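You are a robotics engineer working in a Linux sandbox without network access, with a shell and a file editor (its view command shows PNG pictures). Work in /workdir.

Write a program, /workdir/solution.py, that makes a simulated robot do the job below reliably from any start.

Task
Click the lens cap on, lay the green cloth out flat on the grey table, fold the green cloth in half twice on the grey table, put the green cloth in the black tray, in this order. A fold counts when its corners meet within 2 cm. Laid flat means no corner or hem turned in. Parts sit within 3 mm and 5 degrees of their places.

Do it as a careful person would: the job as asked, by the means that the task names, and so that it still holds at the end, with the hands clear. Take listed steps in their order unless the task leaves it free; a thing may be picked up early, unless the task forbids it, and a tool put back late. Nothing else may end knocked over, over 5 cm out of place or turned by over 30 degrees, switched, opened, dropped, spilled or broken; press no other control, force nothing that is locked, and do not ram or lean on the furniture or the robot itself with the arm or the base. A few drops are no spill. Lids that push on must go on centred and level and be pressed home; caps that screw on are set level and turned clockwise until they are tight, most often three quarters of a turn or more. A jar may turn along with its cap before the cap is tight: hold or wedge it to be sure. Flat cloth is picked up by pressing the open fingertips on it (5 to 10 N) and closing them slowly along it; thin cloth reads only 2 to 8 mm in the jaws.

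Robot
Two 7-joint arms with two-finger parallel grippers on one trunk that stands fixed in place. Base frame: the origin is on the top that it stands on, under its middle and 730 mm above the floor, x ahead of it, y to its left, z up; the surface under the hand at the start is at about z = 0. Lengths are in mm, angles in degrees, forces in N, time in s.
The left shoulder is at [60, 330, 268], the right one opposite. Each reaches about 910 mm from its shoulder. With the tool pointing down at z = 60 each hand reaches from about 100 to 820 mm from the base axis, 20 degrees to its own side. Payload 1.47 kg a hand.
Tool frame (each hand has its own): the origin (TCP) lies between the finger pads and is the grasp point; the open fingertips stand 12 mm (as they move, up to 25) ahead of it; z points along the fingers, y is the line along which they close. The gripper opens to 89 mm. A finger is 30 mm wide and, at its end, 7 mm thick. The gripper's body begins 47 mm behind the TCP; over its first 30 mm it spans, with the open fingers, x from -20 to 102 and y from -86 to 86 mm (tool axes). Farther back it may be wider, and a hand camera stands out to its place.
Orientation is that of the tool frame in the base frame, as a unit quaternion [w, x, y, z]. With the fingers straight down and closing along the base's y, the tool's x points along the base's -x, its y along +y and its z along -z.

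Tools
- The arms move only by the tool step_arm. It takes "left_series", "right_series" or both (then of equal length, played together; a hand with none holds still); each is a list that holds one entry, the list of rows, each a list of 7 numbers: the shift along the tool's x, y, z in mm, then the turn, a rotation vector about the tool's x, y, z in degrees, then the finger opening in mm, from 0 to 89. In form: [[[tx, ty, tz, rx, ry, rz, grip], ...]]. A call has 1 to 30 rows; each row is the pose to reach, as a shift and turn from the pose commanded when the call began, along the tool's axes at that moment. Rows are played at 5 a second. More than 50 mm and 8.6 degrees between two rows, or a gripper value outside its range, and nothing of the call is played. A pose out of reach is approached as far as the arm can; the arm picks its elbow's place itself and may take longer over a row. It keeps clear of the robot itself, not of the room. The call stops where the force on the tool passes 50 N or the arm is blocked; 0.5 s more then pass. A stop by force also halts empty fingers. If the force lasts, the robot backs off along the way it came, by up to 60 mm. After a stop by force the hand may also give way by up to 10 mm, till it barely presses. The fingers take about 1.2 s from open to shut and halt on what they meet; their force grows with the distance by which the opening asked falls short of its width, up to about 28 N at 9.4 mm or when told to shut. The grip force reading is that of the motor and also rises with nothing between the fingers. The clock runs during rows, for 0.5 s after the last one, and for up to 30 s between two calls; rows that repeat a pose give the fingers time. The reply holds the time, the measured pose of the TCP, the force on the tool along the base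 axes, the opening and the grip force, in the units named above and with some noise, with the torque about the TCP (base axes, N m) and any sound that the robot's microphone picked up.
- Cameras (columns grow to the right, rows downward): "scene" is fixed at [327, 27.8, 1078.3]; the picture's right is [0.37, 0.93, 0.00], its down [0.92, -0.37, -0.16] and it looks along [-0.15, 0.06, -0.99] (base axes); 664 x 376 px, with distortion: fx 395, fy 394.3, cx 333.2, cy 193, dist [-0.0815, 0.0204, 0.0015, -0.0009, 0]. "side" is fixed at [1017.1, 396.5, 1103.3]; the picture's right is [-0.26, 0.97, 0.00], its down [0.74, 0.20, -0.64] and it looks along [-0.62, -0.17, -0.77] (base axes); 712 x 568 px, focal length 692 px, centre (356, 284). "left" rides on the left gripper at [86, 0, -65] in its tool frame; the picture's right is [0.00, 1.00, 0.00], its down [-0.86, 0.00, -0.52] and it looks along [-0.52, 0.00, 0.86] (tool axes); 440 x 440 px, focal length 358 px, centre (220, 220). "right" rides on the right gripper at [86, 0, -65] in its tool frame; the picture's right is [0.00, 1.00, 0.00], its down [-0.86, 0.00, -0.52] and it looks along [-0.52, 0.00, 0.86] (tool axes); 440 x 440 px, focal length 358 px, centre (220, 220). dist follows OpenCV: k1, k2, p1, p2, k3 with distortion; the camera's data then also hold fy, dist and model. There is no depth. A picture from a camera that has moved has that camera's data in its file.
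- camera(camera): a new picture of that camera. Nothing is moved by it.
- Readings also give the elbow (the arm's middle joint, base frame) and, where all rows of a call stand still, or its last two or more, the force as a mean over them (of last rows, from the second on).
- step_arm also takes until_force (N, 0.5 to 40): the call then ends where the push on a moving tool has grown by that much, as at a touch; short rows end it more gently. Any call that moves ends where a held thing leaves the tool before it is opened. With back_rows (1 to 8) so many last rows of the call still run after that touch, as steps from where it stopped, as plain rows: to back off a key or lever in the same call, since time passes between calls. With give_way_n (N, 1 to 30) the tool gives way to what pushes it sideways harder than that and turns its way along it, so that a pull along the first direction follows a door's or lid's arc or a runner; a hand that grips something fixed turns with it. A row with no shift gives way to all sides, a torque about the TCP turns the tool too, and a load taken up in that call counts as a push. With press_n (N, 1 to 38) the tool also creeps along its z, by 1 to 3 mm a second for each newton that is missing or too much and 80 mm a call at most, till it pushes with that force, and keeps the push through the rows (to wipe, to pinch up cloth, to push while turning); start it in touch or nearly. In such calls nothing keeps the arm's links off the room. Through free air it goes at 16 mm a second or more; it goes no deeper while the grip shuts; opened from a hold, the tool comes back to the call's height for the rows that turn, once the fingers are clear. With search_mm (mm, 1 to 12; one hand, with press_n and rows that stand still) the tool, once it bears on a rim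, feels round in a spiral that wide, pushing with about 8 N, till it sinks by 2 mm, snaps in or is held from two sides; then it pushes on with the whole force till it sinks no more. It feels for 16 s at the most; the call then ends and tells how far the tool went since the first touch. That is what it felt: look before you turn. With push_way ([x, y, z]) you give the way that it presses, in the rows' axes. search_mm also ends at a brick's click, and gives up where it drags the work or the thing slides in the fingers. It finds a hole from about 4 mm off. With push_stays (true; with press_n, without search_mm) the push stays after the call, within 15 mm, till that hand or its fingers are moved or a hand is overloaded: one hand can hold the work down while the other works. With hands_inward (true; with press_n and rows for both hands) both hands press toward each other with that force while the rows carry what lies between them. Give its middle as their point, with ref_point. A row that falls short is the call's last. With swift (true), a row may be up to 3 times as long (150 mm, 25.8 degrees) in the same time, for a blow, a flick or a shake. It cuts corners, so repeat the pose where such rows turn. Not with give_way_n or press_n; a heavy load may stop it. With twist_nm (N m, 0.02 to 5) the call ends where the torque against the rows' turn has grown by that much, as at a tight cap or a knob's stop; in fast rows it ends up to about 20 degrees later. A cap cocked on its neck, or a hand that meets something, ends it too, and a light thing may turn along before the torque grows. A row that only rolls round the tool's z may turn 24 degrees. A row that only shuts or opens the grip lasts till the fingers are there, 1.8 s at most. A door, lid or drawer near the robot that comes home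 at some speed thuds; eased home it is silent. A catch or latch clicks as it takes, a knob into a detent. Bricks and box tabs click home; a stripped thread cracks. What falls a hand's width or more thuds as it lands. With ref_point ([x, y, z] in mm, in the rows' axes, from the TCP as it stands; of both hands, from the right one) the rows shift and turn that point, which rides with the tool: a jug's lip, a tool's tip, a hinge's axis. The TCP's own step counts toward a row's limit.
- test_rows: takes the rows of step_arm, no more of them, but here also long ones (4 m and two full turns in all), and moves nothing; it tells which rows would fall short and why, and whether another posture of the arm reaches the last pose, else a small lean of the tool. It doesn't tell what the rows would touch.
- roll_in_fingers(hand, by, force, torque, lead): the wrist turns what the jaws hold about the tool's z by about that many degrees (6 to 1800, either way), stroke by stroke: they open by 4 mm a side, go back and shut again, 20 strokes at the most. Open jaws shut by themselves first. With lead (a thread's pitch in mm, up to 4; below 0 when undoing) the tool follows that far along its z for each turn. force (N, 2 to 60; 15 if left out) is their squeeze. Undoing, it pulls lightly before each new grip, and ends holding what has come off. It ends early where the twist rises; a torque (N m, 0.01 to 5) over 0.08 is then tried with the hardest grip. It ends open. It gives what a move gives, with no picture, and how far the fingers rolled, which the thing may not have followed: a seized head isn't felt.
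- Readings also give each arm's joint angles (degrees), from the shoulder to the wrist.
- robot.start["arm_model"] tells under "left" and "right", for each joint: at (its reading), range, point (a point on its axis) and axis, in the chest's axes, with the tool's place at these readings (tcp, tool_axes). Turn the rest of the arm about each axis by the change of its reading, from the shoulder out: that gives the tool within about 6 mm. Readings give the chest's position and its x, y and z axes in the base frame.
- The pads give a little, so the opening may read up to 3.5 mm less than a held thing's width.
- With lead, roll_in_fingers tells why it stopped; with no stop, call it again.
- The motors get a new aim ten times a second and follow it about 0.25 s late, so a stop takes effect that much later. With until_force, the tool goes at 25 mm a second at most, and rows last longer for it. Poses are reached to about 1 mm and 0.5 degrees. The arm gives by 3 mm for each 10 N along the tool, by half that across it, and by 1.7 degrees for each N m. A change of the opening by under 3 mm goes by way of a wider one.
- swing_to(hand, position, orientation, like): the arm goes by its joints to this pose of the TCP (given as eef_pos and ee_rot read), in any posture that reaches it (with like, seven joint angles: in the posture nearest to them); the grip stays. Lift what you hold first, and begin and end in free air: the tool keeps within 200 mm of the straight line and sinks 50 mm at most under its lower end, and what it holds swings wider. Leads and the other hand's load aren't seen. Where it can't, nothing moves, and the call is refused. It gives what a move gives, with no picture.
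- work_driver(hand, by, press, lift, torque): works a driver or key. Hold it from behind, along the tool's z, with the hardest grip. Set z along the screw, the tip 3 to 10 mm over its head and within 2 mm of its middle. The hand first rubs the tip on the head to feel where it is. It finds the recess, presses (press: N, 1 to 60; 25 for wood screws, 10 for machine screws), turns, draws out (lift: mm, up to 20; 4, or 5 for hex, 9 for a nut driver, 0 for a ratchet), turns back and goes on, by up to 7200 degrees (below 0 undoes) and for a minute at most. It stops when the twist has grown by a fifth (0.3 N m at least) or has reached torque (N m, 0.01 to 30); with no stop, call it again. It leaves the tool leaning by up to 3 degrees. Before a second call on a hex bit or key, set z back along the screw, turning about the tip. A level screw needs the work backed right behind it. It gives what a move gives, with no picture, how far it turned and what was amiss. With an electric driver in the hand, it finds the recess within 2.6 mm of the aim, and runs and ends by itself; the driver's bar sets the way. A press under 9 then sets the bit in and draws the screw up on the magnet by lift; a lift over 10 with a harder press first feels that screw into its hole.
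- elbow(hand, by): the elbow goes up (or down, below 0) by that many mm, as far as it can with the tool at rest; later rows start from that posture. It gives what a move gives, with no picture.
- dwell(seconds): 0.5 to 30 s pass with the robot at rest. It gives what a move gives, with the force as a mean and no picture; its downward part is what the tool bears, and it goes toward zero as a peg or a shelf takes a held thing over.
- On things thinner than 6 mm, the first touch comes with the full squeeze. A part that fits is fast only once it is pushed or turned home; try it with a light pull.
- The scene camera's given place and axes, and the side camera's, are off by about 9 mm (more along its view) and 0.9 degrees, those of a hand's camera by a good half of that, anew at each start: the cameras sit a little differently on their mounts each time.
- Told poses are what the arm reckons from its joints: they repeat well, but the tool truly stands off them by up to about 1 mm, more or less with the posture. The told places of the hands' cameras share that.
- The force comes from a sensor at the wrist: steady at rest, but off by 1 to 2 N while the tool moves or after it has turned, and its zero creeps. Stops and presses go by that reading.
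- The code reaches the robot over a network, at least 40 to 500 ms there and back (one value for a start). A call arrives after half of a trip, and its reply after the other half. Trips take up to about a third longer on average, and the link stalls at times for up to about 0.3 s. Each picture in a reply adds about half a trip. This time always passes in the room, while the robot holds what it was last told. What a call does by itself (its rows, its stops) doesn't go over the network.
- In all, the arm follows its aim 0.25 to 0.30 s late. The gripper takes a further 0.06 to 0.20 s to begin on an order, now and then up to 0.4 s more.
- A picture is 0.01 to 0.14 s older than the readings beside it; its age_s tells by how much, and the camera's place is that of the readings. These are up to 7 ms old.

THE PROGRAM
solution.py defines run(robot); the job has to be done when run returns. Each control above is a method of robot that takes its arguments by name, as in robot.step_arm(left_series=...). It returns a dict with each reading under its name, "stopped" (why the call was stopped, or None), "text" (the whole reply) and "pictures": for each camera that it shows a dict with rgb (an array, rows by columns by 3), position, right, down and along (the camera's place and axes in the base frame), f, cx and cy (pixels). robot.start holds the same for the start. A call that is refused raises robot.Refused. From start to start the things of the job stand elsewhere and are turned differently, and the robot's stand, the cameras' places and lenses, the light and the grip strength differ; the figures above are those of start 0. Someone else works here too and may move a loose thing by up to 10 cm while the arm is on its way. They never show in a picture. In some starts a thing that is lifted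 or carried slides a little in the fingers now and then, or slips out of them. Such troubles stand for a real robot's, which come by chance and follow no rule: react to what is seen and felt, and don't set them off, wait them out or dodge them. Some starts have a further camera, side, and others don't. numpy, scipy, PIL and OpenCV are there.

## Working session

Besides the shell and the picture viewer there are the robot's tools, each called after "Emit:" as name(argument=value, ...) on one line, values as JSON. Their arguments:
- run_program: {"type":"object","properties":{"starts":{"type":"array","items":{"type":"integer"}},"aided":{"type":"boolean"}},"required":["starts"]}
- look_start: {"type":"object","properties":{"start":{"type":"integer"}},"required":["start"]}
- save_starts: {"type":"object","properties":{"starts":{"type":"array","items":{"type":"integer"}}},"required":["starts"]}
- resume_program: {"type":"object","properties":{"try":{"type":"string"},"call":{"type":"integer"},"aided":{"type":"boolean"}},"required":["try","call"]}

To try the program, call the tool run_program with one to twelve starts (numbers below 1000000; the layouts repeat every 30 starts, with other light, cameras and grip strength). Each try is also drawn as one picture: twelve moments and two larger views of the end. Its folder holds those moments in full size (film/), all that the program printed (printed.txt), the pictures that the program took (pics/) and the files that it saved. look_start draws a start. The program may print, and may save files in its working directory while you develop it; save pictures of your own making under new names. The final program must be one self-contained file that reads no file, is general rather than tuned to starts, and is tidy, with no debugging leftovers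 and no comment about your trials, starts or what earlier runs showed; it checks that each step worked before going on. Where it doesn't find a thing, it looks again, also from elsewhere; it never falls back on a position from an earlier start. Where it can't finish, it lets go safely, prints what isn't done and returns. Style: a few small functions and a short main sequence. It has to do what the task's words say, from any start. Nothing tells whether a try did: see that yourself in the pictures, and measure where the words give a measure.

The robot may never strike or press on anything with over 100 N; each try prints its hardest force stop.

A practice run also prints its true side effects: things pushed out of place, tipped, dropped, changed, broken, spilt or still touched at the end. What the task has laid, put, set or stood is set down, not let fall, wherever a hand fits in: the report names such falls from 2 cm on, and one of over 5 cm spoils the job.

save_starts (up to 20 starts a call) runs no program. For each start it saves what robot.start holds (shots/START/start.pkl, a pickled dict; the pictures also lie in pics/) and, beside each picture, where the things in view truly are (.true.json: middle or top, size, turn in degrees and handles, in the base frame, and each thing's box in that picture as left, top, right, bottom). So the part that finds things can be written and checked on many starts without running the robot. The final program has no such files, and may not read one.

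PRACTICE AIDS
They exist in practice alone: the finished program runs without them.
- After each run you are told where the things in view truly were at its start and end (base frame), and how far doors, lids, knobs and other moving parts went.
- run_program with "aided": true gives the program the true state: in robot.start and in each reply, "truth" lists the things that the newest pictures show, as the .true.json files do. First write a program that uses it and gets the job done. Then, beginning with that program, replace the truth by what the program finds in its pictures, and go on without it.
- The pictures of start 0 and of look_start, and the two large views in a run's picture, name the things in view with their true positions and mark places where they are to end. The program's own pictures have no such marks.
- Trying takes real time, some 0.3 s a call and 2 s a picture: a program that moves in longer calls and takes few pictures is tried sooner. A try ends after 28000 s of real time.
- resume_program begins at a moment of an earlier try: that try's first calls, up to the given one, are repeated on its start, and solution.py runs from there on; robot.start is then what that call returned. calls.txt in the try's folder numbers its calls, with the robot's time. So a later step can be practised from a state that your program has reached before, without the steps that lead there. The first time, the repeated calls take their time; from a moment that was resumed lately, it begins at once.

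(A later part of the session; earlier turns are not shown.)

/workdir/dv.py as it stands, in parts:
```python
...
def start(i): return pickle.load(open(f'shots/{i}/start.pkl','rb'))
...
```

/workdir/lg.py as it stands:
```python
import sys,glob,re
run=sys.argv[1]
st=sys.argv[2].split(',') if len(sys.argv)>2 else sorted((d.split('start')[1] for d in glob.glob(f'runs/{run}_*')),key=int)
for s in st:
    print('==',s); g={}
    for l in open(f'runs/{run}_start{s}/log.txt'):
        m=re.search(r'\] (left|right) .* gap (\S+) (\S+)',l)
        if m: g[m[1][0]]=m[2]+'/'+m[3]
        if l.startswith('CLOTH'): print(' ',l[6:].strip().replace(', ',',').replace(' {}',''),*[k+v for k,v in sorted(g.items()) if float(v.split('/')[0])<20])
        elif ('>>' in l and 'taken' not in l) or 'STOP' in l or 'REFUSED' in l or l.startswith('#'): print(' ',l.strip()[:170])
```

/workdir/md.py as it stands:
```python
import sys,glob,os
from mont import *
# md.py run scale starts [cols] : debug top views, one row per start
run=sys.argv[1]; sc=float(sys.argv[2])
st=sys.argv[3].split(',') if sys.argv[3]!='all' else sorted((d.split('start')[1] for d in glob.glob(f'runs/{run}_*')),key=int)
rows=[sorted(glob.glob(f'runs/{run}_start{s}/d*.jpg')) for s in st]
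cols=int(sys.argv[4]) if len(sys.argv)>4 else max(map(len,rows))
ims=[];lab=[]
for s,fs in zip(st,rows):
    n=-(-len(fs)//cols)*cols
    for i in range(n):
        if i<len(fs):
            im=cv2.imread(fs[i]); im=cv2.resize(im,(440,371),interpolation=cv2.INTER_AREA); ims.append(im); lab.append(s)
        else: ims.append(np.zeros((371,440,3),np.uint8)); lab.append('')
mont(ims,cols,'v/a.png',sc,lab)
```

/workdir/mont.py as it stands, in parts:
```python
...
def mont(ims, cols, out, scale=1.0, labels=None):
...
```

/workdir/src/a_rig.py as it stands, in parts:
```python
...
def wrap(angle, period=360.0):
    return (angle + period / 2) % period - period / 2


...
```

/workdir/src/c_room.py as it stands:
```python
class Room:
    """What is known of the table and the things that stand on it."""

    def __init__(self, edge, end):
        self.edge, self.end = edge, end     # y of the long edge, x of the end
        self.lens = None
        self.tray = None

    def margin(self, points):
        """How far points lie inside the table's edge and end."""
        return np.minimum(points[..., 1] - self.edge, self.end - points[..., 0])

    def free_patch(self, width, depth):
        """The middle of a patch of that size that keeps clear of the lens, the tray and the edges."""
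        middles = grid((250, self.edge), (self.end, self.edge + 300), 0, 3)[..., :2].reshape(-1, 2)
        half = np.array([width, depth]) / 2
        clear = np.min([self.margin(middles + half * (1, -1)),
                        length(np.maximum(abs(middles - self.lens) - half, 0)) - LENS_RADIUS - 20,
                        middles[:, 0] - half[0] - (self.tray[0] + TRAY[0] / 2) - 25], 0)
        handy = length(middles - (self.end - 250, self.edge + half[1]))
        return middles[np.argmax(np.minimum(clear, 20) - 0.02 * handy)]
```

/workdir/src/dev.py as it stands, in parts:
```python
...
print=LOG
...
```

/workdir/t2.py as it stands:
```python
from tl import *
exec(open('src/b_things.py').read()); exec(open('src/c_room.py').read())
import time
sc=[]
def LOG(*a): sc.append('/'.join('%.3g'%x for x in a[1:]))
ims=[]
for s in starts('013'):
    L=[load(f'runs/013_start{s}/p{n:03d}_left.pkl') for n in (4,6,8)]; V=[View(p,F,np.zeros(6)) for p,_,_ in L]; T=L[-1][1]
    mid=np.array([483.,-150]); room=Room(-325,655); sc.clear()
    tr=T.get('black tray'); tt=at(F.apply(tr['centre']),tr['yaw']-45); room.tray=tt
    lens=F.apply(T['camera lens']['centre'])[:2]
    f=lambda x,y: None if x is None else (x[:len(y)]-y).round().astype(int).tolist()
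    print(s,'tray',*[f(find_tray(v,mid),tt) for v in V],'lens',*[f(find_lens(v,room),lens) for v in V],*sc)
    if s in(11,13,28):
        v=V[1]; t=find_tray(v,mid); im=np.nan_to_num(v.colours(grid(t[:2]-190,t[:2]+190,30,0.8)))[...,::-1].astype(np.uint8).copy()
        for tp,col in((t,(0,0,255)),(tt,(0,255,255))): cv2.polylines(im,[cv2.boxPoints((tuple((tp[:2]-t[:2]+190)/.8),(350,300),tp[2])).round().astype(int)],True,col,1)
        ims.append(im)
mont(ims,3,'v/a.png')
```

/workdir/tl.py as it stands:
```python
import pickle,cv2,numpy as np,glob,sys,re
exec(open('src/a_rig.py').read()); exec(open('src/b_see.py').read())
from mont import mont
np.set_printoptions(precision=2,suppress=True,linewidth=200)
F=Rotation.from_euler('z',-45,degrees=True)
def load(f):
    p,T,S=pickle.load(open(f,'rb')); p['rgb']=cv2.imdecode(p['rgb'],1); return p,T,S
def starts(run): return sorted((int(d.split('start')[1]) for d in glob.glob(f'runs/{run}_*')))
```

```bash
cd /workdir; python3 t2.py; ls runs | tr '\n' ' '; ls runs/013_start11; cat mont.py
```

```text
0 tray [-3, -5, 0] [5, 1, 0] [2, -5, -1] lens [0, -7] [6, 2] [6, -7] 0.566/275/234 0.515/274/240 0.574/275/234 0.37/0.3 0.34/0.18 0.33/0.28
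2 tray [3, 4, 0] [6, 8, 0] [6, -2, 1] lens [2, -7] [2, 2] [5, -4] 0.758/270/219 0.466/286/230 0.687/271/237 0.42/0.42 0.42/0.22 0.41/0.29
3 tray [-2, 11, 0] [-3, -7, 0] [-7, 8, 0] lens [260, 438] [-4, -9] [-7, 3] 0.585/275/242 0.716/277/235 0.614/276/245 0.45/0.4 0.55/0.3 0.51/0.12
4 tray [2, -6, -1] None [0, 5, -1] lens [12, 233] [-3, 2] [3, 5] 0.529/277/249 0.527/277/268 0.6/277/234 0.65/0.49 0.43/0.22 0.48/0.3
6 tray [7, -7, 0] [1, 8, 0] [8, -1, 0] lens [8, -3] [2, 6] [11, 0] 0.642/278/236 0.645/277/244 0.744/278/236 0.61/0.18 0.59/0.13 0.6/0.17
11 tray [5, -4, 0] [-2, 10, 0] [6, -1, 0] lens [-123, 213] None None 0.525/274/235 0.471/274/242 0.555/274/238 0.34/0.19 0.12/0.09 0.29/0.17
13 tray [3, 1, 0] [1, 1, 0] [1, 2, 0] lens [5, -2] [-1, -5] [2, 1] 0.519/269/233 0.571/274/229 0.594/269/233 0.4/0.32 0.38/0.2 0.33/0.28
14 tray [-1, -3, 0] [-4, -5, 0] [-3, -2, 0] lens [31, 91] None None 0.547/273/240 0.547/272/242 0.56/272/241 0.32/0.14 0.28/0.2 0.29/0.09
15 tray [3, 3, 1] [1, -2, 0] [1, 2, 1] lens [5, -2] [2, -2] [2, 1] 0.596/275/234 0.667/275/233 0.658/274/234 0.52/0.24 0.32/0.22 0.31/0.29
18 tray [-1, 5, -1] [-4, -5, -1] [-5, 2, -1] lens [4, 6] [1, -3] [1, 6] 0.692/276/233 0.705/276/234 0.707/276/233 0.5/0.14 0.41/0.28 0.45/0.16
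25 tray [0, 2, 3] [-2, -1, 1] [-2, 8, 2] lens [6, -6] [3, -6] [6, -6] 0.468/271/231 0.477/276/235 0.543/269/239 0.54/0.3 0.57/0.35 0.59/0.32
28 tray [-3, 3, 0] [0, -2, 1] [-3, 0, 1] lens [-7, -2] None [-7, -5] 0.595/274/232 0.605/273/232 0.582/274/232 0.34/0.26 0.29/0.28 0.35/0.26
003_start4 004_start4 005_start0 005_start14 005_start27 005_start8 006_start0 006_start1 006_start10 006_start13 006_start14 006_start15 006_start17 006_start2 006_start4 006_start6 006_start7 006_start9 007_start15 008_start15 009_start15 010_start15 011_start15 012_start0 012_start1 012_start12 012_start13 012_start15 012_start17 012_start2 012_start22 012_start3 012_start4 012_start5 012_start9 013_start0 013_start11 013_start13 013_start14 013_start15 013_start18 013_start2 013_start25 013_start28 013_start3 013_start4 013_start6 calls.txt
film
film.png
log.txt
p004_left.pkl
p006_left.pkl
p008_left.pkl
p011_left.pkl
p013_left.pkl
p018_left.pkl
p020_left.pkl
p022_left.pkl
p024_left.pkl
p026_left.pkl
p028_left.pkl
p031_left.pkl
p036_left.pkl
pics
printed.txt
solution.py
import cv2, numpy as np, sys
def mont(ims, cols, out, scale=1.0, labels=None):
    ims=[cv2.imread(i) if isinstance(i,str) else i for i in ims]
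    ims=[cv2.resize(i,None,fx=scale,fy=scale,interpolation=cv2.INTER_AREA if scale<1 else cv2.INTER_CUBIC) for i in ims]
    h=max(i.shape[0] for i in ims); w=max(i.shape[1] for i in ims)
    rows=(len(ims)+cols-1)//cols
    M=np.zeros((rows*h,cols*w,3),np.uint8)
    for k,i in enumerate(ims):
        if i.ndim==2: i=cv2.cvtColor(i,cv2.COLOR_GRAY2BGR)
        r,c=divmod(k,cols); M[r*h:r*h+i.shape[0],c*w:c*w+i.shape[1]]=i
        if labels: cv2.putText(M,str(labels[k]),(c*w+4,r*h+16),0,0.5,(0,255,255),1)
    cv2.imwrite(out,M)
```

View /workdir/start0/pics/000_scene.png

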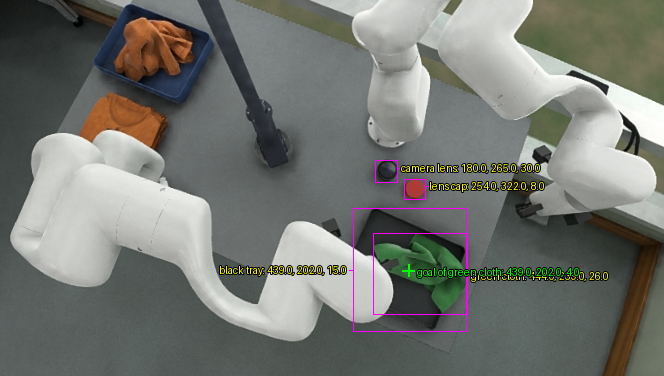

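```bash
cd /workdir; cat > t3.py <<'E'
from tl import *
ims=[]
for s in (11,14,4,28):
    for n in (4,6,8):
        p,T,S=load(f'runs/013_start{s}/p{n:03d}_left.pkl'); ims.append(p['rgb'][...,::-1].copy())
mont(ims,3,'v/a.png',0.95)
E
python3 t3.py
```

```text
(no output)
```

View /workdir/v/a.png

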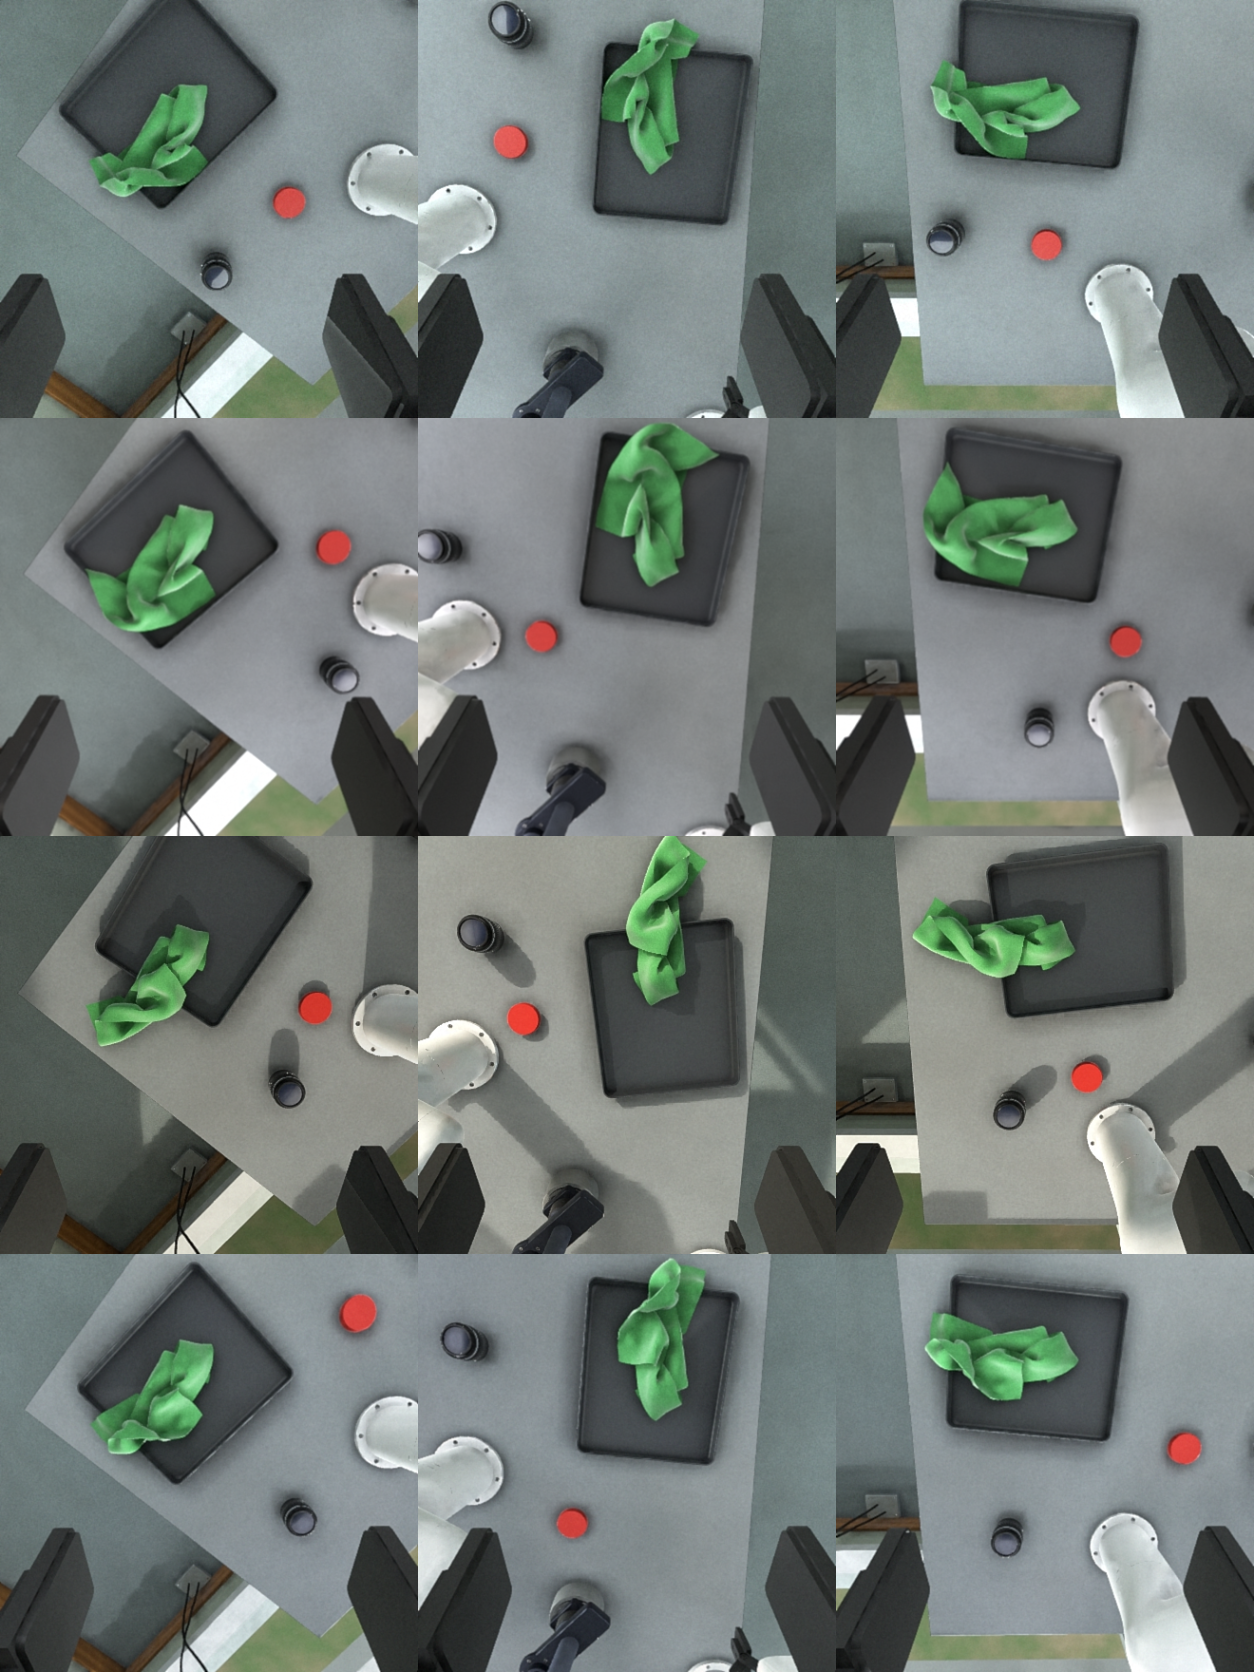

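```bash
cd /workdir; python3 md.py 012 0.5 0,1,2,3,4,5,9,12,13,15,17 9; python3 lg.py 012 22,0 | cut -c1-220; grep -h "left" runs/013_start3/log.txt | cut -c1-200 | head -40
```

```text
== 22
  4 start sp 0.29 sides [307,108,159,201] cut 53 stray 20 | ([[421,-112,5],[496,-144,5],[612,-223,10],[438,-82,5]],0.26,63.0)
  20 hem 0.96 297 sp 0.38 sides [231,118,296,176] cut 28 stray 19 | ([[305,-156,1],[429,-209,1],[515,-139,1],[223,-97,1]],0.37,50.0)
  27  >> stopped in row 1 (left hand): felt
  # span 199 whole True inward False outward False
  32 hem 2.05 308 sp 0.85 sides [312,326,258,266] cut 20 stray 17 | ([[259,-165,2],[546,-280,1],[622,18,1],[350,12,1]],0.8,30.0)
  39  >> stopped in row 1 (right hand): felt
  # span 211 whole True inward True outward True
  44 hem 1.87 311 sp 0.94 sides [315,262,320,314] cut 14 stray 16 | ([[343,-336,1],[624,-320,1],[665,-57,1],[362,-30,11]],0.89,25.0)
  51  >> stopped in row 1 (left hand): felt
  # span 195 whole True inward False outward False
  56 hem 2.44 313 sp 1.00 sides [317,322,310,290] cut 14 stray 15 | ([[341,-3,1],[361,-314,4],[672,-276,0],[619,12,1]],0.94,20.0)
  63  >> stopped in row 1 (left hand): felt
  # span 213 whole True inward False outward False
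  68 flat sp 1.01 sides [317,321,308,301] cut 8 stray 6 | ([[629,6,1],[338,-1,1],[337,-307,2],[649,-297,3]],0.95,15.0)
  81 fold1 sp 0.53 sides [159,320,158,319] cut 5 stray 4 | ([[586,-268,1],[272,-274,1],[272,-260,6],[584,-252,11]],0.49,18.0) [15,19,312,313,314,314]
  94 fold2 sp 0.30 sides [155,178,181,169] cut 20 stray 16 | ([[458,-239,1],[432,-258,1],[412,-249,1],[457,-223,6]],0.28,24.0) [17,22,32,43,47,52]
  102  >> right hand out of reach, approached as far as the arm can: row 16 (row 16: the arm would meet the robot's body; short by 8.0 mm and 0.0 degrees)
  106 tray sp 0.25 sides [175,156,173,118] cut 6 stray 6 | ([[148,-322,6],[93,-263,7],[122,-263,5],[135,-315,16]],0.23,53.0) [18,29,55,64,67,81]
== 0
  4 start sp 0.30 sides [270,156,270,156] cut 77 stray 78 | ([[414,-115,5],[497,-131,5],[593,-236,34],[455,-65,5]],0.26,65.0)
  20 far 0.89 234 sp 0.24 sides [141,252,99,196] cut 23 stray 23 | ([[258,-162,2],[314,-141,3],[445,-177,1],[303,-166,1]],0.24,53.0)
  27  >> stopped in row 1 (left hand): felt
  # span 165 whole False inward True outward False
  32 far 0.92 241 sp 0.19 sides [107,247,67,221] cut 26 stray 24 | ([[381,-9,2],[433,-7,5],[566,-27,8],[402,-25,1]],0.19,50.0)
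  39  >> stopped in row 1 (left hand): felt
  # span 166 whole False inward True outward False
  44 far 0.94 250 sp 0.22 sides [140,217,54,257] cut 40 stray 29 | ([[396,11,8],[431,-17,2],[589,-1,1],[433,-59,1]],0.21,48.0)
  51  >> stopped in row 1 (left hand): felt
  # span 159 whole False inward False outward False
  56 hem 0.95 231 sp 0.42 sides [186,328,272,111] cut 60 stray 27 | ([[363,-67,1],[427,-209,13],[571,-69,30],[431,-110,1]],0.41,47.0)
  63  >> stopped in row 1 (left hand): felt
  # span 172 whole False inward True outward False
  68 hem 1.85 296 sp 0.73 sides [310,226,295,245] cut 28 stray 20 | ([[328,-197,1],[366,-4,3],[587,-49,7],[636,-194,1]],0.7,35.0)
  75  >> stopped in row 1 (left hand): felt
  # span 211 whole True inward True outward True
  80 hem 1.60 208 sp 0.88 sides [296,296,270,309] cut 38 stray 29 | ([[262,-338,-4],[288,-93,1],[549,-33,7],[527,-327,1]],0.85,25.0)
  87  >> stopped in row 1 (left hand): felt
  # span 157 whole False inward False outward False
  92 hem 2.08 299 sp 0.73 sides [242,309,214,308] cut 6 stray 7 | ([[399,-301,6],[397,-62,2],[577,8,2],[561,-305,1]],0.71,23.0)
  99  >> stopped in row 1 (left hand): felt
  # span 199 whole True inward False outward False
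  104 last sp 0.68 sides [226,324,238,251] cut 14 stray 11 | ([[351,-42,1],[581,-33,2],[660,-206,4],[346,-204,1]],0.67,29.0)
  # CRASH Traceback (most recent call last):
2 [7s t=6.0] left [445.7, -92.4, 400.3] F [0.1, -0.2, 0.5] T [-0.04, -0.06, 0.02] gap 88.7 0.1 q [14, -26, 0, 114, 0, 93, -1] {'hand': 'left'}
3 [10s t=8.9] left [466.5, -60.5, 510.3] F [0.0, 0.0, 0.0] T [-0.05, -0.05, 0.0] gap 88.7 0.1 q [32, -24, -26, 92, 9, 108, -84] 
4 cam left
5 [15s t=13.4] left [359.6, -100.6, 510.3] F [0.1, -0.0, 0.4] T [-0.08, -0.01, 0.02] gap 88.7 0.1 q [-16, -36, 32, 98, 2, 104, 59] 
6 cam left
7 [20s t=16.8] left [420.6, -40.3, 510.1] F [-0.1, 0.0, 0.2] T [-0.06, -0.08, 0.02] gap 88.7 0.0 q [20, -42, -8, 109, 4, 97, -31] 
8 cam left
9 [23s t=18.9] left [441.2, -95.3, 250.9] F [0.2, -0.9, 1.2] T [-0.01, -0.07, 0.01] gap 88.7 0.1 q [13, -6, 2, 119, 0, 92, 0] 
10 [26s t=21.1] left [197.1, -110.5, 185.8] F [0.6, -0.6, 0.8] T [-0.01, 0.04, 0.06] gap 88.7 0.1 q [34, -7, 24, 130, 2, 82, -2] 
10  >> left hand out of reach, approached as far as the arm can: row 7 (row 7: the arm would meet the other arm; short by 19.0 mm and 3.0 degrees)
11 cam left
12 [31s t=24.7] left [609.4, 129.7, 136.0] F [0.5, -0.5, 0.9] T [-0.0, -0.07, -0.02] gap 88.7 0.1 q [-13, 3, -22, 128, 1, 74, -1] 
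13 cam left
14  >> left hand would fall short: row 3 (row 3: joint 4 at its end (1 is at the shoulder); short by 96.0 mm and 10.0 degrees; no clear posture reaches the last pose from here)
# {'stopped': None, 'text': 'left hand would fall short: row 3 (row 3: joint 4 at its end (1 is at the shoulder); short by 96.0 mm and 10.0 degrees; no clear posture reaches the last pose from here)',
15 [34s t=26.1] left [578.8, 134.0, 28.5] F [0.2, -0.5, 0.8] T [0.01, -0.09, -0.01] gap 79.6 0.0 q [-13, 12, -20, 139, 5, 55, -4] 
16 [36s t=27.5] left [578.9, 134.0, 28.7] F [0.5, -0.5, 0.9] T [0.01, -0.03, -0.02] gap 54.7 28.5 q [-13, 12, -21, 139, 5, 54, -4] 
17 [39s t=28.7] left [578.6, 133.4, 130.5] F [0.2, -0.8, 0.2] T [0.04, -0.05, -0.03] gap 54.7 27.8 q [-13, -3, -21, 135, -1, 72, 1] 
18 cam left
19 [46s t=32.3] left [196.6, -109.0, 179.5] F [0.3, -0.7, 0.8] T [-0.02, -0.01, 0.04] gap 54.7 27.9 q [33, -7, 26, 131, 2, 81, -2] 
19  >> left hand out of reach, approached as far as the arm can: row 14 (row 14: the arm would meet the other arm; short by 18.0 mm and 3.0 degrees)
20 cam left
21 [50s t=33.6] left [189.8, -76.7, 112.7] F [0.4, -0.6, 0.7] T [-0.04, 0.01, 0.05] gap 54.7 28.1 q [35, -6, 28, 142, 3, 68, -3] 
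21  >> left hand out of reach, approached as far as the arm can: row 3 (row 3: the arm would meet the other arm; short by 19.0 mm and 0.0 degrees)
22 cam left
23 [52s t=34.8] left [189.9, -76.5, 111.3] F [0.3, -0.7, 0.8] T [-0.03, 0.0, 0.05] gap 54.7 28.2 q [42, -5, 20, 142, 2, 68, -2] {'press_n': 6, 'push_way': [0.4221176753218154, -0.0066865528217652515, 
23  >> left hand out of reach, approached as far as the arm can: row 1 (row 1: the arm would meet the robot's body; short by 0.0 mm and 0.0 degrees)
24 cam left
25 [55s t=35.8] left [190.1, -76.5, 109.3] F [0.4, -0.4, 0.7] T [-0.04, 0.01, 0.06] gap 54.7 27.7 q [42, -5, 20, 142, 2, 68, -2] {'press_n': 18, 'push_way': [0.4221176753218154, -0.0066865528217652515
25  >> left hand out of reach, approached as far as the arm can: row 1 (row 1: the arm would meet the robot's body; short by 0.0 mm and 0.0 degrees)
26 cam left
27 [57s t=36.7] left [190.0, -76.3, 108.0] F [0.2, -0.4, 0.8] T [-0.06, -0.01, 0.04] gap 54.7 27.9 q [42, -5, 20, 142, 2, 68, -2] {'press_n': 34, 'push_way': [0.4221176753218154, -0.006686552821765251
27  >> left hand out of reach, approached as far as the arm can: row 1 (row 1: the arm would meet the robot's body; short by 0.0 mm and 0.0 degrees)
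28 cam left
29 [60s t=37.6] left [189.1, -76.4, 116.2] F [0.2, -0.6, 0.3] T [-0.01, -0.02, 0.05] gap 54.7 28.6 q [42, -6, 20, 142, 2, 69, -2] 
31 cam left
32 [65s t=40.1] left [189.6, -76.2, 113.4] F [0.4, -0.6, 0.6] T [-0.03, 0.01, 0.06] gap 54.7 27.8 q [42, -6, 20, 142, 2, 69, -2] {'press_n': 3, 'push_way': [0.4221176753218154, -0.0066865528217652515,
33 [67s t=41.5] left [189.5, -76.2, 113.4] F [0.4, -0.6, 0.6] T [-0.02, 0.01, 0.06] gap 80.4 0.1 q [42, -6, 20, 142, 2, 69, -2] 
34 [68s t=42.3] left [189.2, -76.7, 130.1] F [0.3, -0.6, 0.8] T [-0.04, -0.01, 0.04] gap 80.4 0.1 q [42, -8, 20, 141, 3, 72, -3] 
35 [69s t=43.4] left [183.6, -94.8, 164.3] F [0.3, -0.6, 0.8] T [-0.02, -0.01, 0.04] gap 80.4 0.1 q [42, -8, 20, 134, 2, 78, -2] 
```

View /workdir/v/a.png

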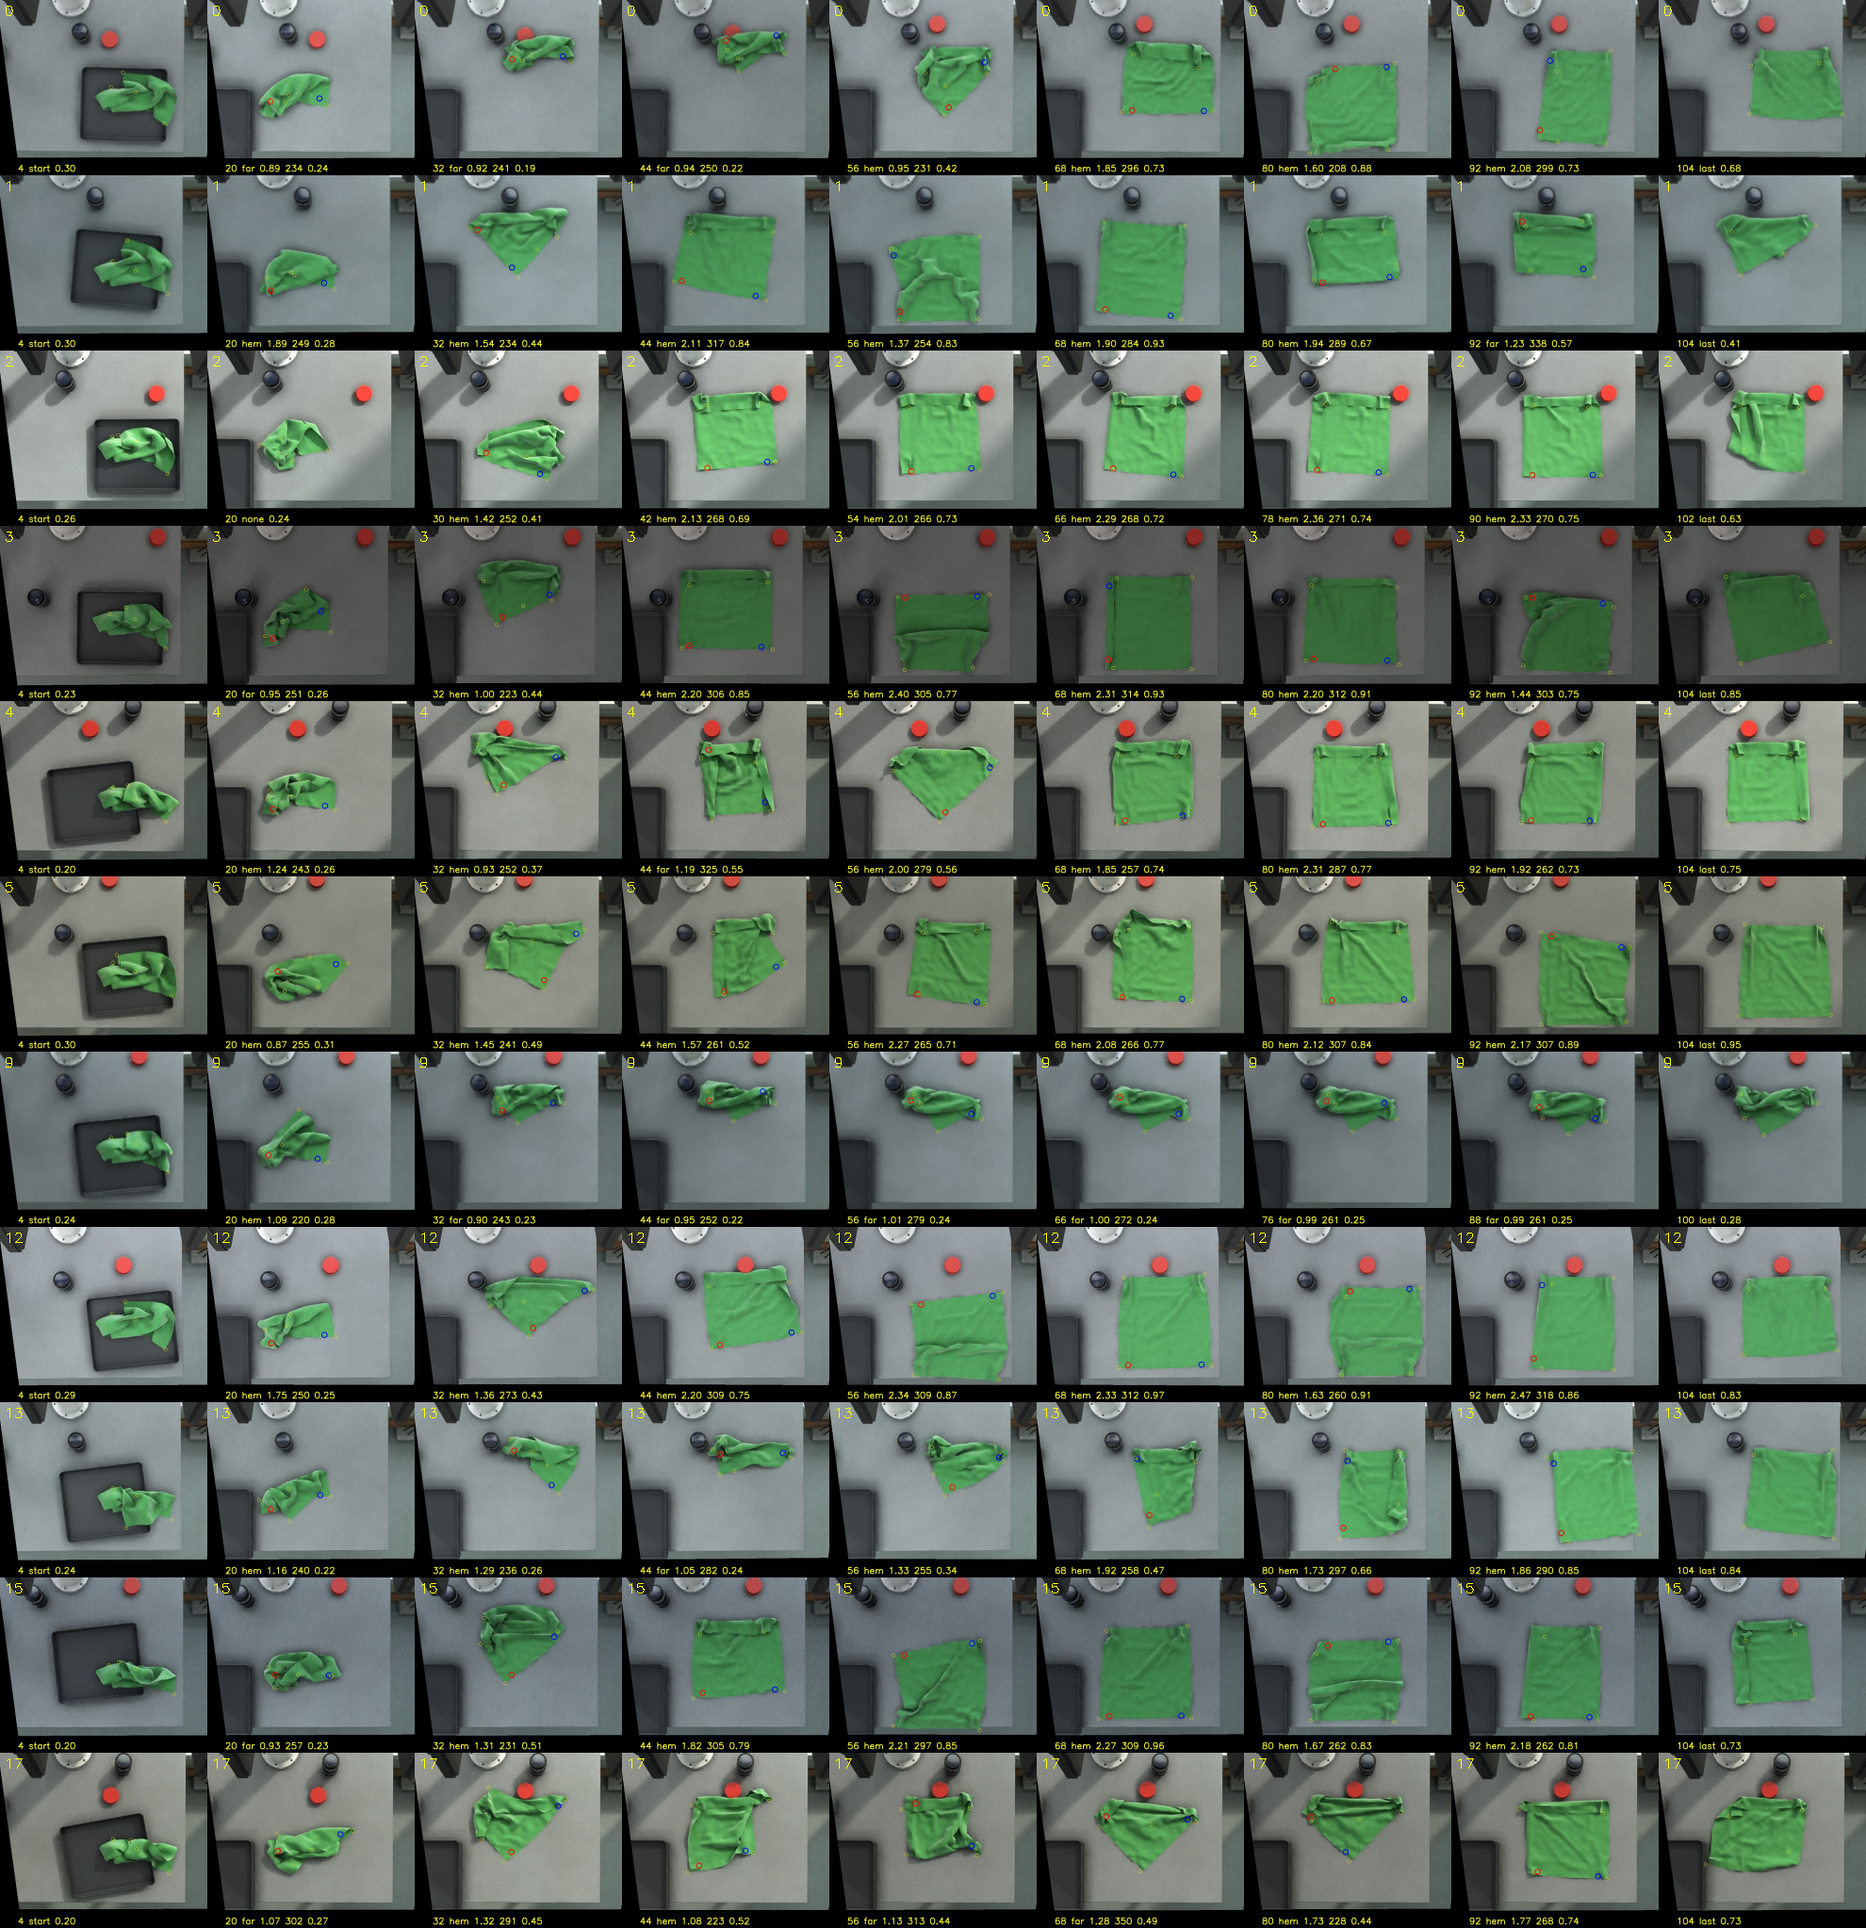

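```bash
cd /workdir; cat kin.py; cat > t4.py <<'E'
from tl import *
import json
for s in range(30):
    T={}
    for f in glob.glob(f'shots/{s}/pics/*.true.json'):
        d=json.load(open(f)); d=d if isinstance(d,list) else d.get('things',d)
        for x in d: T[x['name']]=x
    S=pickle.load(open(f'shots/{s}/start.pkl','rb'))
    g=lambda n: F.apply(T[n]['centre'])[:2].round().astype(int).tolist() if n in T else None
    print(s,'lens',g('camera lens'),'cap',g('lens cap'),'tray',g('black tray'),round(wrap(T['black tray']['yaw']-45,180)) if 'black tray' in T else None,F.apply(S['left_eef_pos']).round(),F.apply(S['right_eef_pos']).round())
print([ (j['range']) for j in S['arm_model']['left']['joints']] if 'joints' in S['arm_model']['left'] else S['arm_model']['left'])
E
python3 t4.py; sed -n '/^81 /,$p' runs/012_start22/log.txt | cut -c1-190
```

```text
from dv import *
from scipy.spatial.transform import Rotation as Rot
np.set_printoptions(precision=2, suppress=True, linewidth=200)
M=start(0)['arm_model']
def fk(h,q):
    m=M[h]; R=np.eye(3); t=np.zeros(3); P=[];Ax=[]
    for a,p,ax,qi in zip(m['at'],m['point'],m['axis'],q):
        p=np.array(p); P.append(R@p+t); Ax.append(R@ax)
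        r=Rot.from_rotvec(np.array(ax)*np.radians(qi-a)).as_matrix()
        t=t+R@(p-r@p); R=R@r
    return R@m['tcp']+t+[0,0,268], R@np.array(m['tool_axes']).T, np.array(P)+[0,0,268], np.array(Ax)
if __name__=='__main__':
    for h in M: print(*fk(h,[0,0,0,180,0,90,0]),sep='\n')
0 lens [315, 60] cap [407, 48] tray [453, -168] -1 [637.  67. 266.] [ 310. -238.  345.]
1 lens [371, 83] cap [507, 218] tray [437, -141] -5 [487. 394. 349.] [ 319. -228.  295.]
2 lens [262, 69] cap [563, 34] tray [494, -173] 0 [640.  39. 261.] [ 298. -254.  316.]
3 lens [190, -73] cap [578, 134] tray [450, -169] -1 [488. 394. 276.] [ 389. -326.  262.]
4 lens [480, 132] cap [343, 77] tray [359, -165] 7 [488. 394. 349.] [ 308. -242.  316.]
5 lens [263, -18] cap [407, 170] tray [465, -152] 6 [487. 395. 362.] [ 381. -338.  288.]
6 lens [241, 86] cap [429, 102] tray [419, -168] -3 [488. 395. 370.] [ 343. -310.  324.]
7 lens [337, 95] cap [566, 180] tray None None [487. 394. 280.] [  73. -541.  280.]
8 lens [435, 67] cap [546, 109] tray [450, -151] -12 [488. 394. 370.] [ 350. -302.  288.]
9 lens [273, 55] cap [509, 157] tray [445, -170] 6 [488. 394. 360.] [ 385. -257.  272.]
10 lens [385, 90] cap [479, 98] tray [490, -180] -5 [488. 395. 290.] [ 320. -227.  349.]
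11 lens [588, 71] cap [412, 90] tray [418, -177] -5 [488. 394. 350.] [ 337. -317.  340.]
12 lens [267, -8] cap [460, 47] tray [486, -169] 6 [630. 119. 348.] [ 324. -220.  340.]
13 lens [304, 37] cap [455, 245] tray [395, -161] 7 [488. 395. 266.] [ 310. -239.  299.]
14 lens [431, 211] cap [275, 52] tray [453, -156] -9 [488. 394. 369.] [ 337. -317.  266.]
15 lens [172, 103] cap [484, 144] tray [371, -114] 6 [488. 395. 370.] [ 351. -301.  264.]
16 lens [266, 76] cap [426, 47] tray [347, -169] 1 [631. 110. 335.] [ 345. -308.  357.]
17 lens [445, 127] cap [405, 33] tray [393, -168] 10 [488. 394. 363.] [ 380. -264.  264.]
18 lens [410, 83] cap [307, 75] tray [433, -129] 11 [487. 394. 354.] [ 336. -318.  297.]
19 lens [338, 66] cap [494, 148] tray [397, -170] 10 [487. 395. 316.] [ 311. -238.  351.]
20 lens [235, 47] cap [421, 122] tray [453, -139] -5 [488. 394. 334.] [ 362. -288.  266.]
21 lens [436, 66] cap [294, 69] tray [429, -134] 9 [634. 371. 308.] [ 332. -323.  313.]
22 lens [278, -26] cap [391, 26] tray [479, -163] 0 [639. 107. 332.] [ 342. -312.  306.]
23 lens [305, 80] cap [555, 100] tray [372, -130] -6 [648. 116. 370.] [ 371. -357.  308.]
24 lens [284, 13] cap [386, 20] tray [428, -192] -1 [553.  20. 350.] [ 333. -321.  316.]
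25 lens [240, 32] cap [497, 153] tray [487, -93] 4 [488. 395. 362.] [ 319. -227.  286.]
26 lens [337, 87] cap [500, 104] tray [453, -180] -1 [488. 395. 277.] [ 319. -228.  351.]
27 lens [397, 134] cap [519, 165] tray [440, -163] 10 [488. 394. 353.] [ 344. -309.  319.]
28 lens [493, 163] cap [177, 6] tray [440, -141] -6 [488. 394. 315.] [ 320. -226.  331.]
29 lens [306, 52] cap [492, 48] tray [452, -166] -2 [526.  19. 320.] [ 339. -315.  343.]
{'at': [-48.24, -39.98, 26.69, 132.09, 16.78, 84.86, 151.37], 'range': [[-175.0, 175.0], [-116.0, 118.0], [-175.0, 175.0], [-3.0, 181.0], [-175.0, 175.0], [-95.0, 178.0], [-175.0, 175.0]], 'point': [[60.0, 330.0, 0.0], [60.0, 330.0, 0.0], [-65.4, 189.6, 224.5], [-23.9, 200.7, 254.7], [291.9, 347.9, 298.6], [291.9, 347.9, 298.6], [358.7, 384.5, 201.8]], 'axis': [[0.0, 0.0, -1.0], [-0.7459, 0.666, 0.0], [0.428, 0.4793, -0.7662], [-0.4372, 0.8518, 0.2886], [-0.8739, -0.4782, 0.0875], [-0.4799, 0.8773, 0.0011], [-0.0014, -0.002, 1.0]], 'slides': [False, False, False, False, False, False, False], 'tcp': [358.9, 384.8, 52.0], 'tool_axes': [[-1.0, -0.0009, -0.0014], [-0.0009, 1.0, 0.002], [0.0014, 0.002, -1.0]]}
81 cam left
CLOTH 81 fold1 sp 0.53 sides [159, 320, 158, 319] cut 5 stray 4 | ([[586, -268, 1], [272, -274, 1], [272, -260, 6], [584, -252, 11]], 0.49, 18.0) [15, 19, 312, 313, 314, 314]
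82 [779s t=185.2] left [421.9, -132.7, 133.0] F [-0.1, 0.1, 0.5] gap 50.5 0.1 q [15, -23, 4, 162, 21, 26, -42] 
82 [779s t=185.2] right [426.0, -265.4, 133.6] F [0.6, 0.3, -0.1] gap 50.5 0.1 q [-5, 61, 71, 83, -40, 71, 108] 
83 [781s t=186.6] left [423.6, -133.7, 31.4] F [0.9, 0.0, 1.0] gap 50.5 0.1 q [34, 2, -6, 158, 69, 6, -84] 
83 [781s t=186.6] right [427.0, -265.4, 30.5] F [0.4, -0.2, 0.3] gap 50.5 0.0 q [-4, 68, 64, 86, -46, 60, 108] 
84 [785s t=187.8] left [424.9, -136.3, 27.5] F [-1.0, 1.1, 8.9] gap 50.8 1.4 q [34, 4, -5, 157, 73, 5, -87] {'press_n': 7}
84 [785s t=187.8] right [428.2, -264.2, 27.7] F [0.2, -0.9, 6.8] gap 50.8 1.7 q [-3, 68, 64, 86, -46, 60, 108] {'press_n': 7}
85 [828s t=194.9] left [424.3, -136.2, 29.7] F [0.7, 0.0, 6.8] gap 8.4 22.6 q [34, 3, -5, 158, 70, 5, -84] {'press_n': 7}
85 [828s t=194.9] right [428.0, -263.5, 29.6] F [-0.8, -0.5, 7.5] gap 5.1 3.7 q [-3, 68, 64, 86, -46, 60, 108] {'press_n': 7}
86 [839s t=196.1] left [424.1, -134.4, 62.7] F [0.6, -0.1, 0.8] gap 6.8 17.3 q [29, -7, -5, 163, 38, 9, -58] 
86 [839s t=196.1] right [427.2, -264.6, 59.5] F [0.4, -0.1, -0.3] gap 5.1 3.5 q [-4, 65, 65, 86, -43, 62, 108] 
87 [871s t=199.2] left [489.8, -127.8, 183.0] F [0.7, -0.6, 0.4] gap 6.8 16.6 q [12, -23, -6, 152, 14, 37, -48] 
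87 [871s t=199.2] right [490.4, -262.2, 182.4] F [0.1, 0.6, -0.2] gap 4.9 2.5 q [14, 64, 65, 51, -38, 85, 103] 
88 cam side
PEEK 88 hung ([[474, -238, 1], [479, -266, 20], [477, -245, 26], [496, -224, 3]], 0.09, 174.0)
89 [927s t=203.6] left [311.6, -127.8, 32.9] F [1.1, 0.2, 6.8] gap 7.3 18.7 q [70, -2, -15, 165, 77, -4, -69] 
89 [927s t=203.6] right [310.6, -260.4, 33.0] F [0.6, 0.4, 0.5] gap 3.2 27.6 q [-22, 57, 68, 117, -47, 49, 115] 
90 cam side
PEEK 90 laid ([[466, -247, 1], [439, -264, 1], [419, -253, 1], [467, -231, 6]], 0.26, 26.0)
91 [939s t=205.2] left [282.4, -127.4, 30.9] F [0.2, 0.5, 1.4] gap 35.9 0.2 q [72, -1, -11, 165, 76, -6, -60] 
91 [939s t=205.2] right [282.7, -260.1, 32.7] F [0.4, 0.2, 0.0] gap 35.6 0.1 q [-27, 54, 70, 124, -47, 46, 116] 
92 [949s t=207.5] left [284.0, -126.4, 130.6] F [0.4, 0.4, 1.0] gap 35.9 0.0 q [8, -42, 44, 168, 49, 36, -36] 
92 [949s t=207.5] right [282.8, -260.5, 130.1] F [0.7, 0.3, -0.2] gap 35.6 0.0 q [-35, 49, 84, 122, -38, 57, 114] 
93 [952s t=209.9] left [421.2, -90.4, 490.1] F [0.4, -0.1, 0.6] gap 88.3 0.1 q [-6, -37, 7, 110, 18, 93, -41] 
93 [952s t=209.9] right [109.6, -296.0, 200.0] F [0.4, 0.3, -0.1] gap 88.8 0.1 q [-71, 61, 126, 148, -46, 82, 83] 
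94 cam left
CLOTH 94 fold2 sp 0.30 sides [155, 178, 181, 169] cut 20 stray 16 | ([[458, -239, 1], [432, -258, 1], [412, -249, 1], [457, -223, 6]], 0.28, 24.0) [17, 22, 32, 43, 47, 52]
95 [955s t=212.5] right [282.3, -196.0, 133.4] F [0.5, 0.4, 0.0] gap 50.0 0.0 q [-19, 55, 90, 118, -58, 74, 40] 
96 [959s t=214.0] right [282.8, -197.6, 31.4] F [0.4, 0.2, 0.2] gap 50.0 0.0 q [-14, 61, 76, 121, -69, 64, 45] 
97 [967s t=215.2] right [283.5, -197.1, 26.4] F [-0.6, -1.2, 5.6] gap 50.5 0.5 q [-14, 61, 75, 120, -70, 64, 46] {'press_n': 7}
98 [1040s t=222.3] right [284.9, -197.2, 28.0] F [0.9, -0.3, 7.1] gap 6.8 7.0 q [-14, 61, 76, 120, -70, 64, 45] {'press_n': 7}
99 [1052s t=224.0] right [283.3, -197.4, 59.0] F [0.3, 0.2, -0.1] gap 2.7 27.7 q [-16, 58, 79, 121, -66, 66, 44] 
100 [1071s t=227.6] right [177.1, -234.2, 225.0] F [0.4, 0.0, -0.1] gap 2.7 28.4 q [-46, 56, 118, 132, -48, 85, 48] 
101 cam side
PEEK 101 hung ([[182, -265, 46], [188, -235, 54], [168, -212, 63], [182, -280, 87]], 0.11, 217.0)
102 [1099s t=232.7] right [5.7, -235.5, 62.3] F [0.6, 0.4, 0.2] gap 2.7 28.5 q [-110, 43, 158, 181, -22, 42, 25] 
102  >> right hand out of reach, approached as far as the arm can: row 16 (row 16: the arm would meet the robot's body; short by 8.0 mm and 0.0 degrees)
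103 [1109s t=235.3] right [5.9, -235.5, 62.3] F [0.4, 0.4, 0.0] gap 50.0 0.0 q [-110, 42, 158, 181, -22, 42, 25] 
104 [1111s t=236.3] right [5.8, -235.3, 130.6] F [0.4, 0.6, 0.4] gap 50.0 0.0 q [-100, 60, 153, 174, -25, 65, 32] 
105 [1112s t=237.9] right [-9.0, -234.3, 315.2] F [0.1, 0.3, -0.1] gap 88.3 0.1 q [-94, 80, 173, 156, -19, 90, 37] 
106 cam right
CLOTH 106 tray sp 0.25 sides [175, 156, 173, 118] cut 6 stray 6 | ([[148, -322, 6], [93, -263, 7], [122, -263, 5], [135, -315, 16]], 0.23, 53.0) [18, 29, 55, 64, 67, 81]
```

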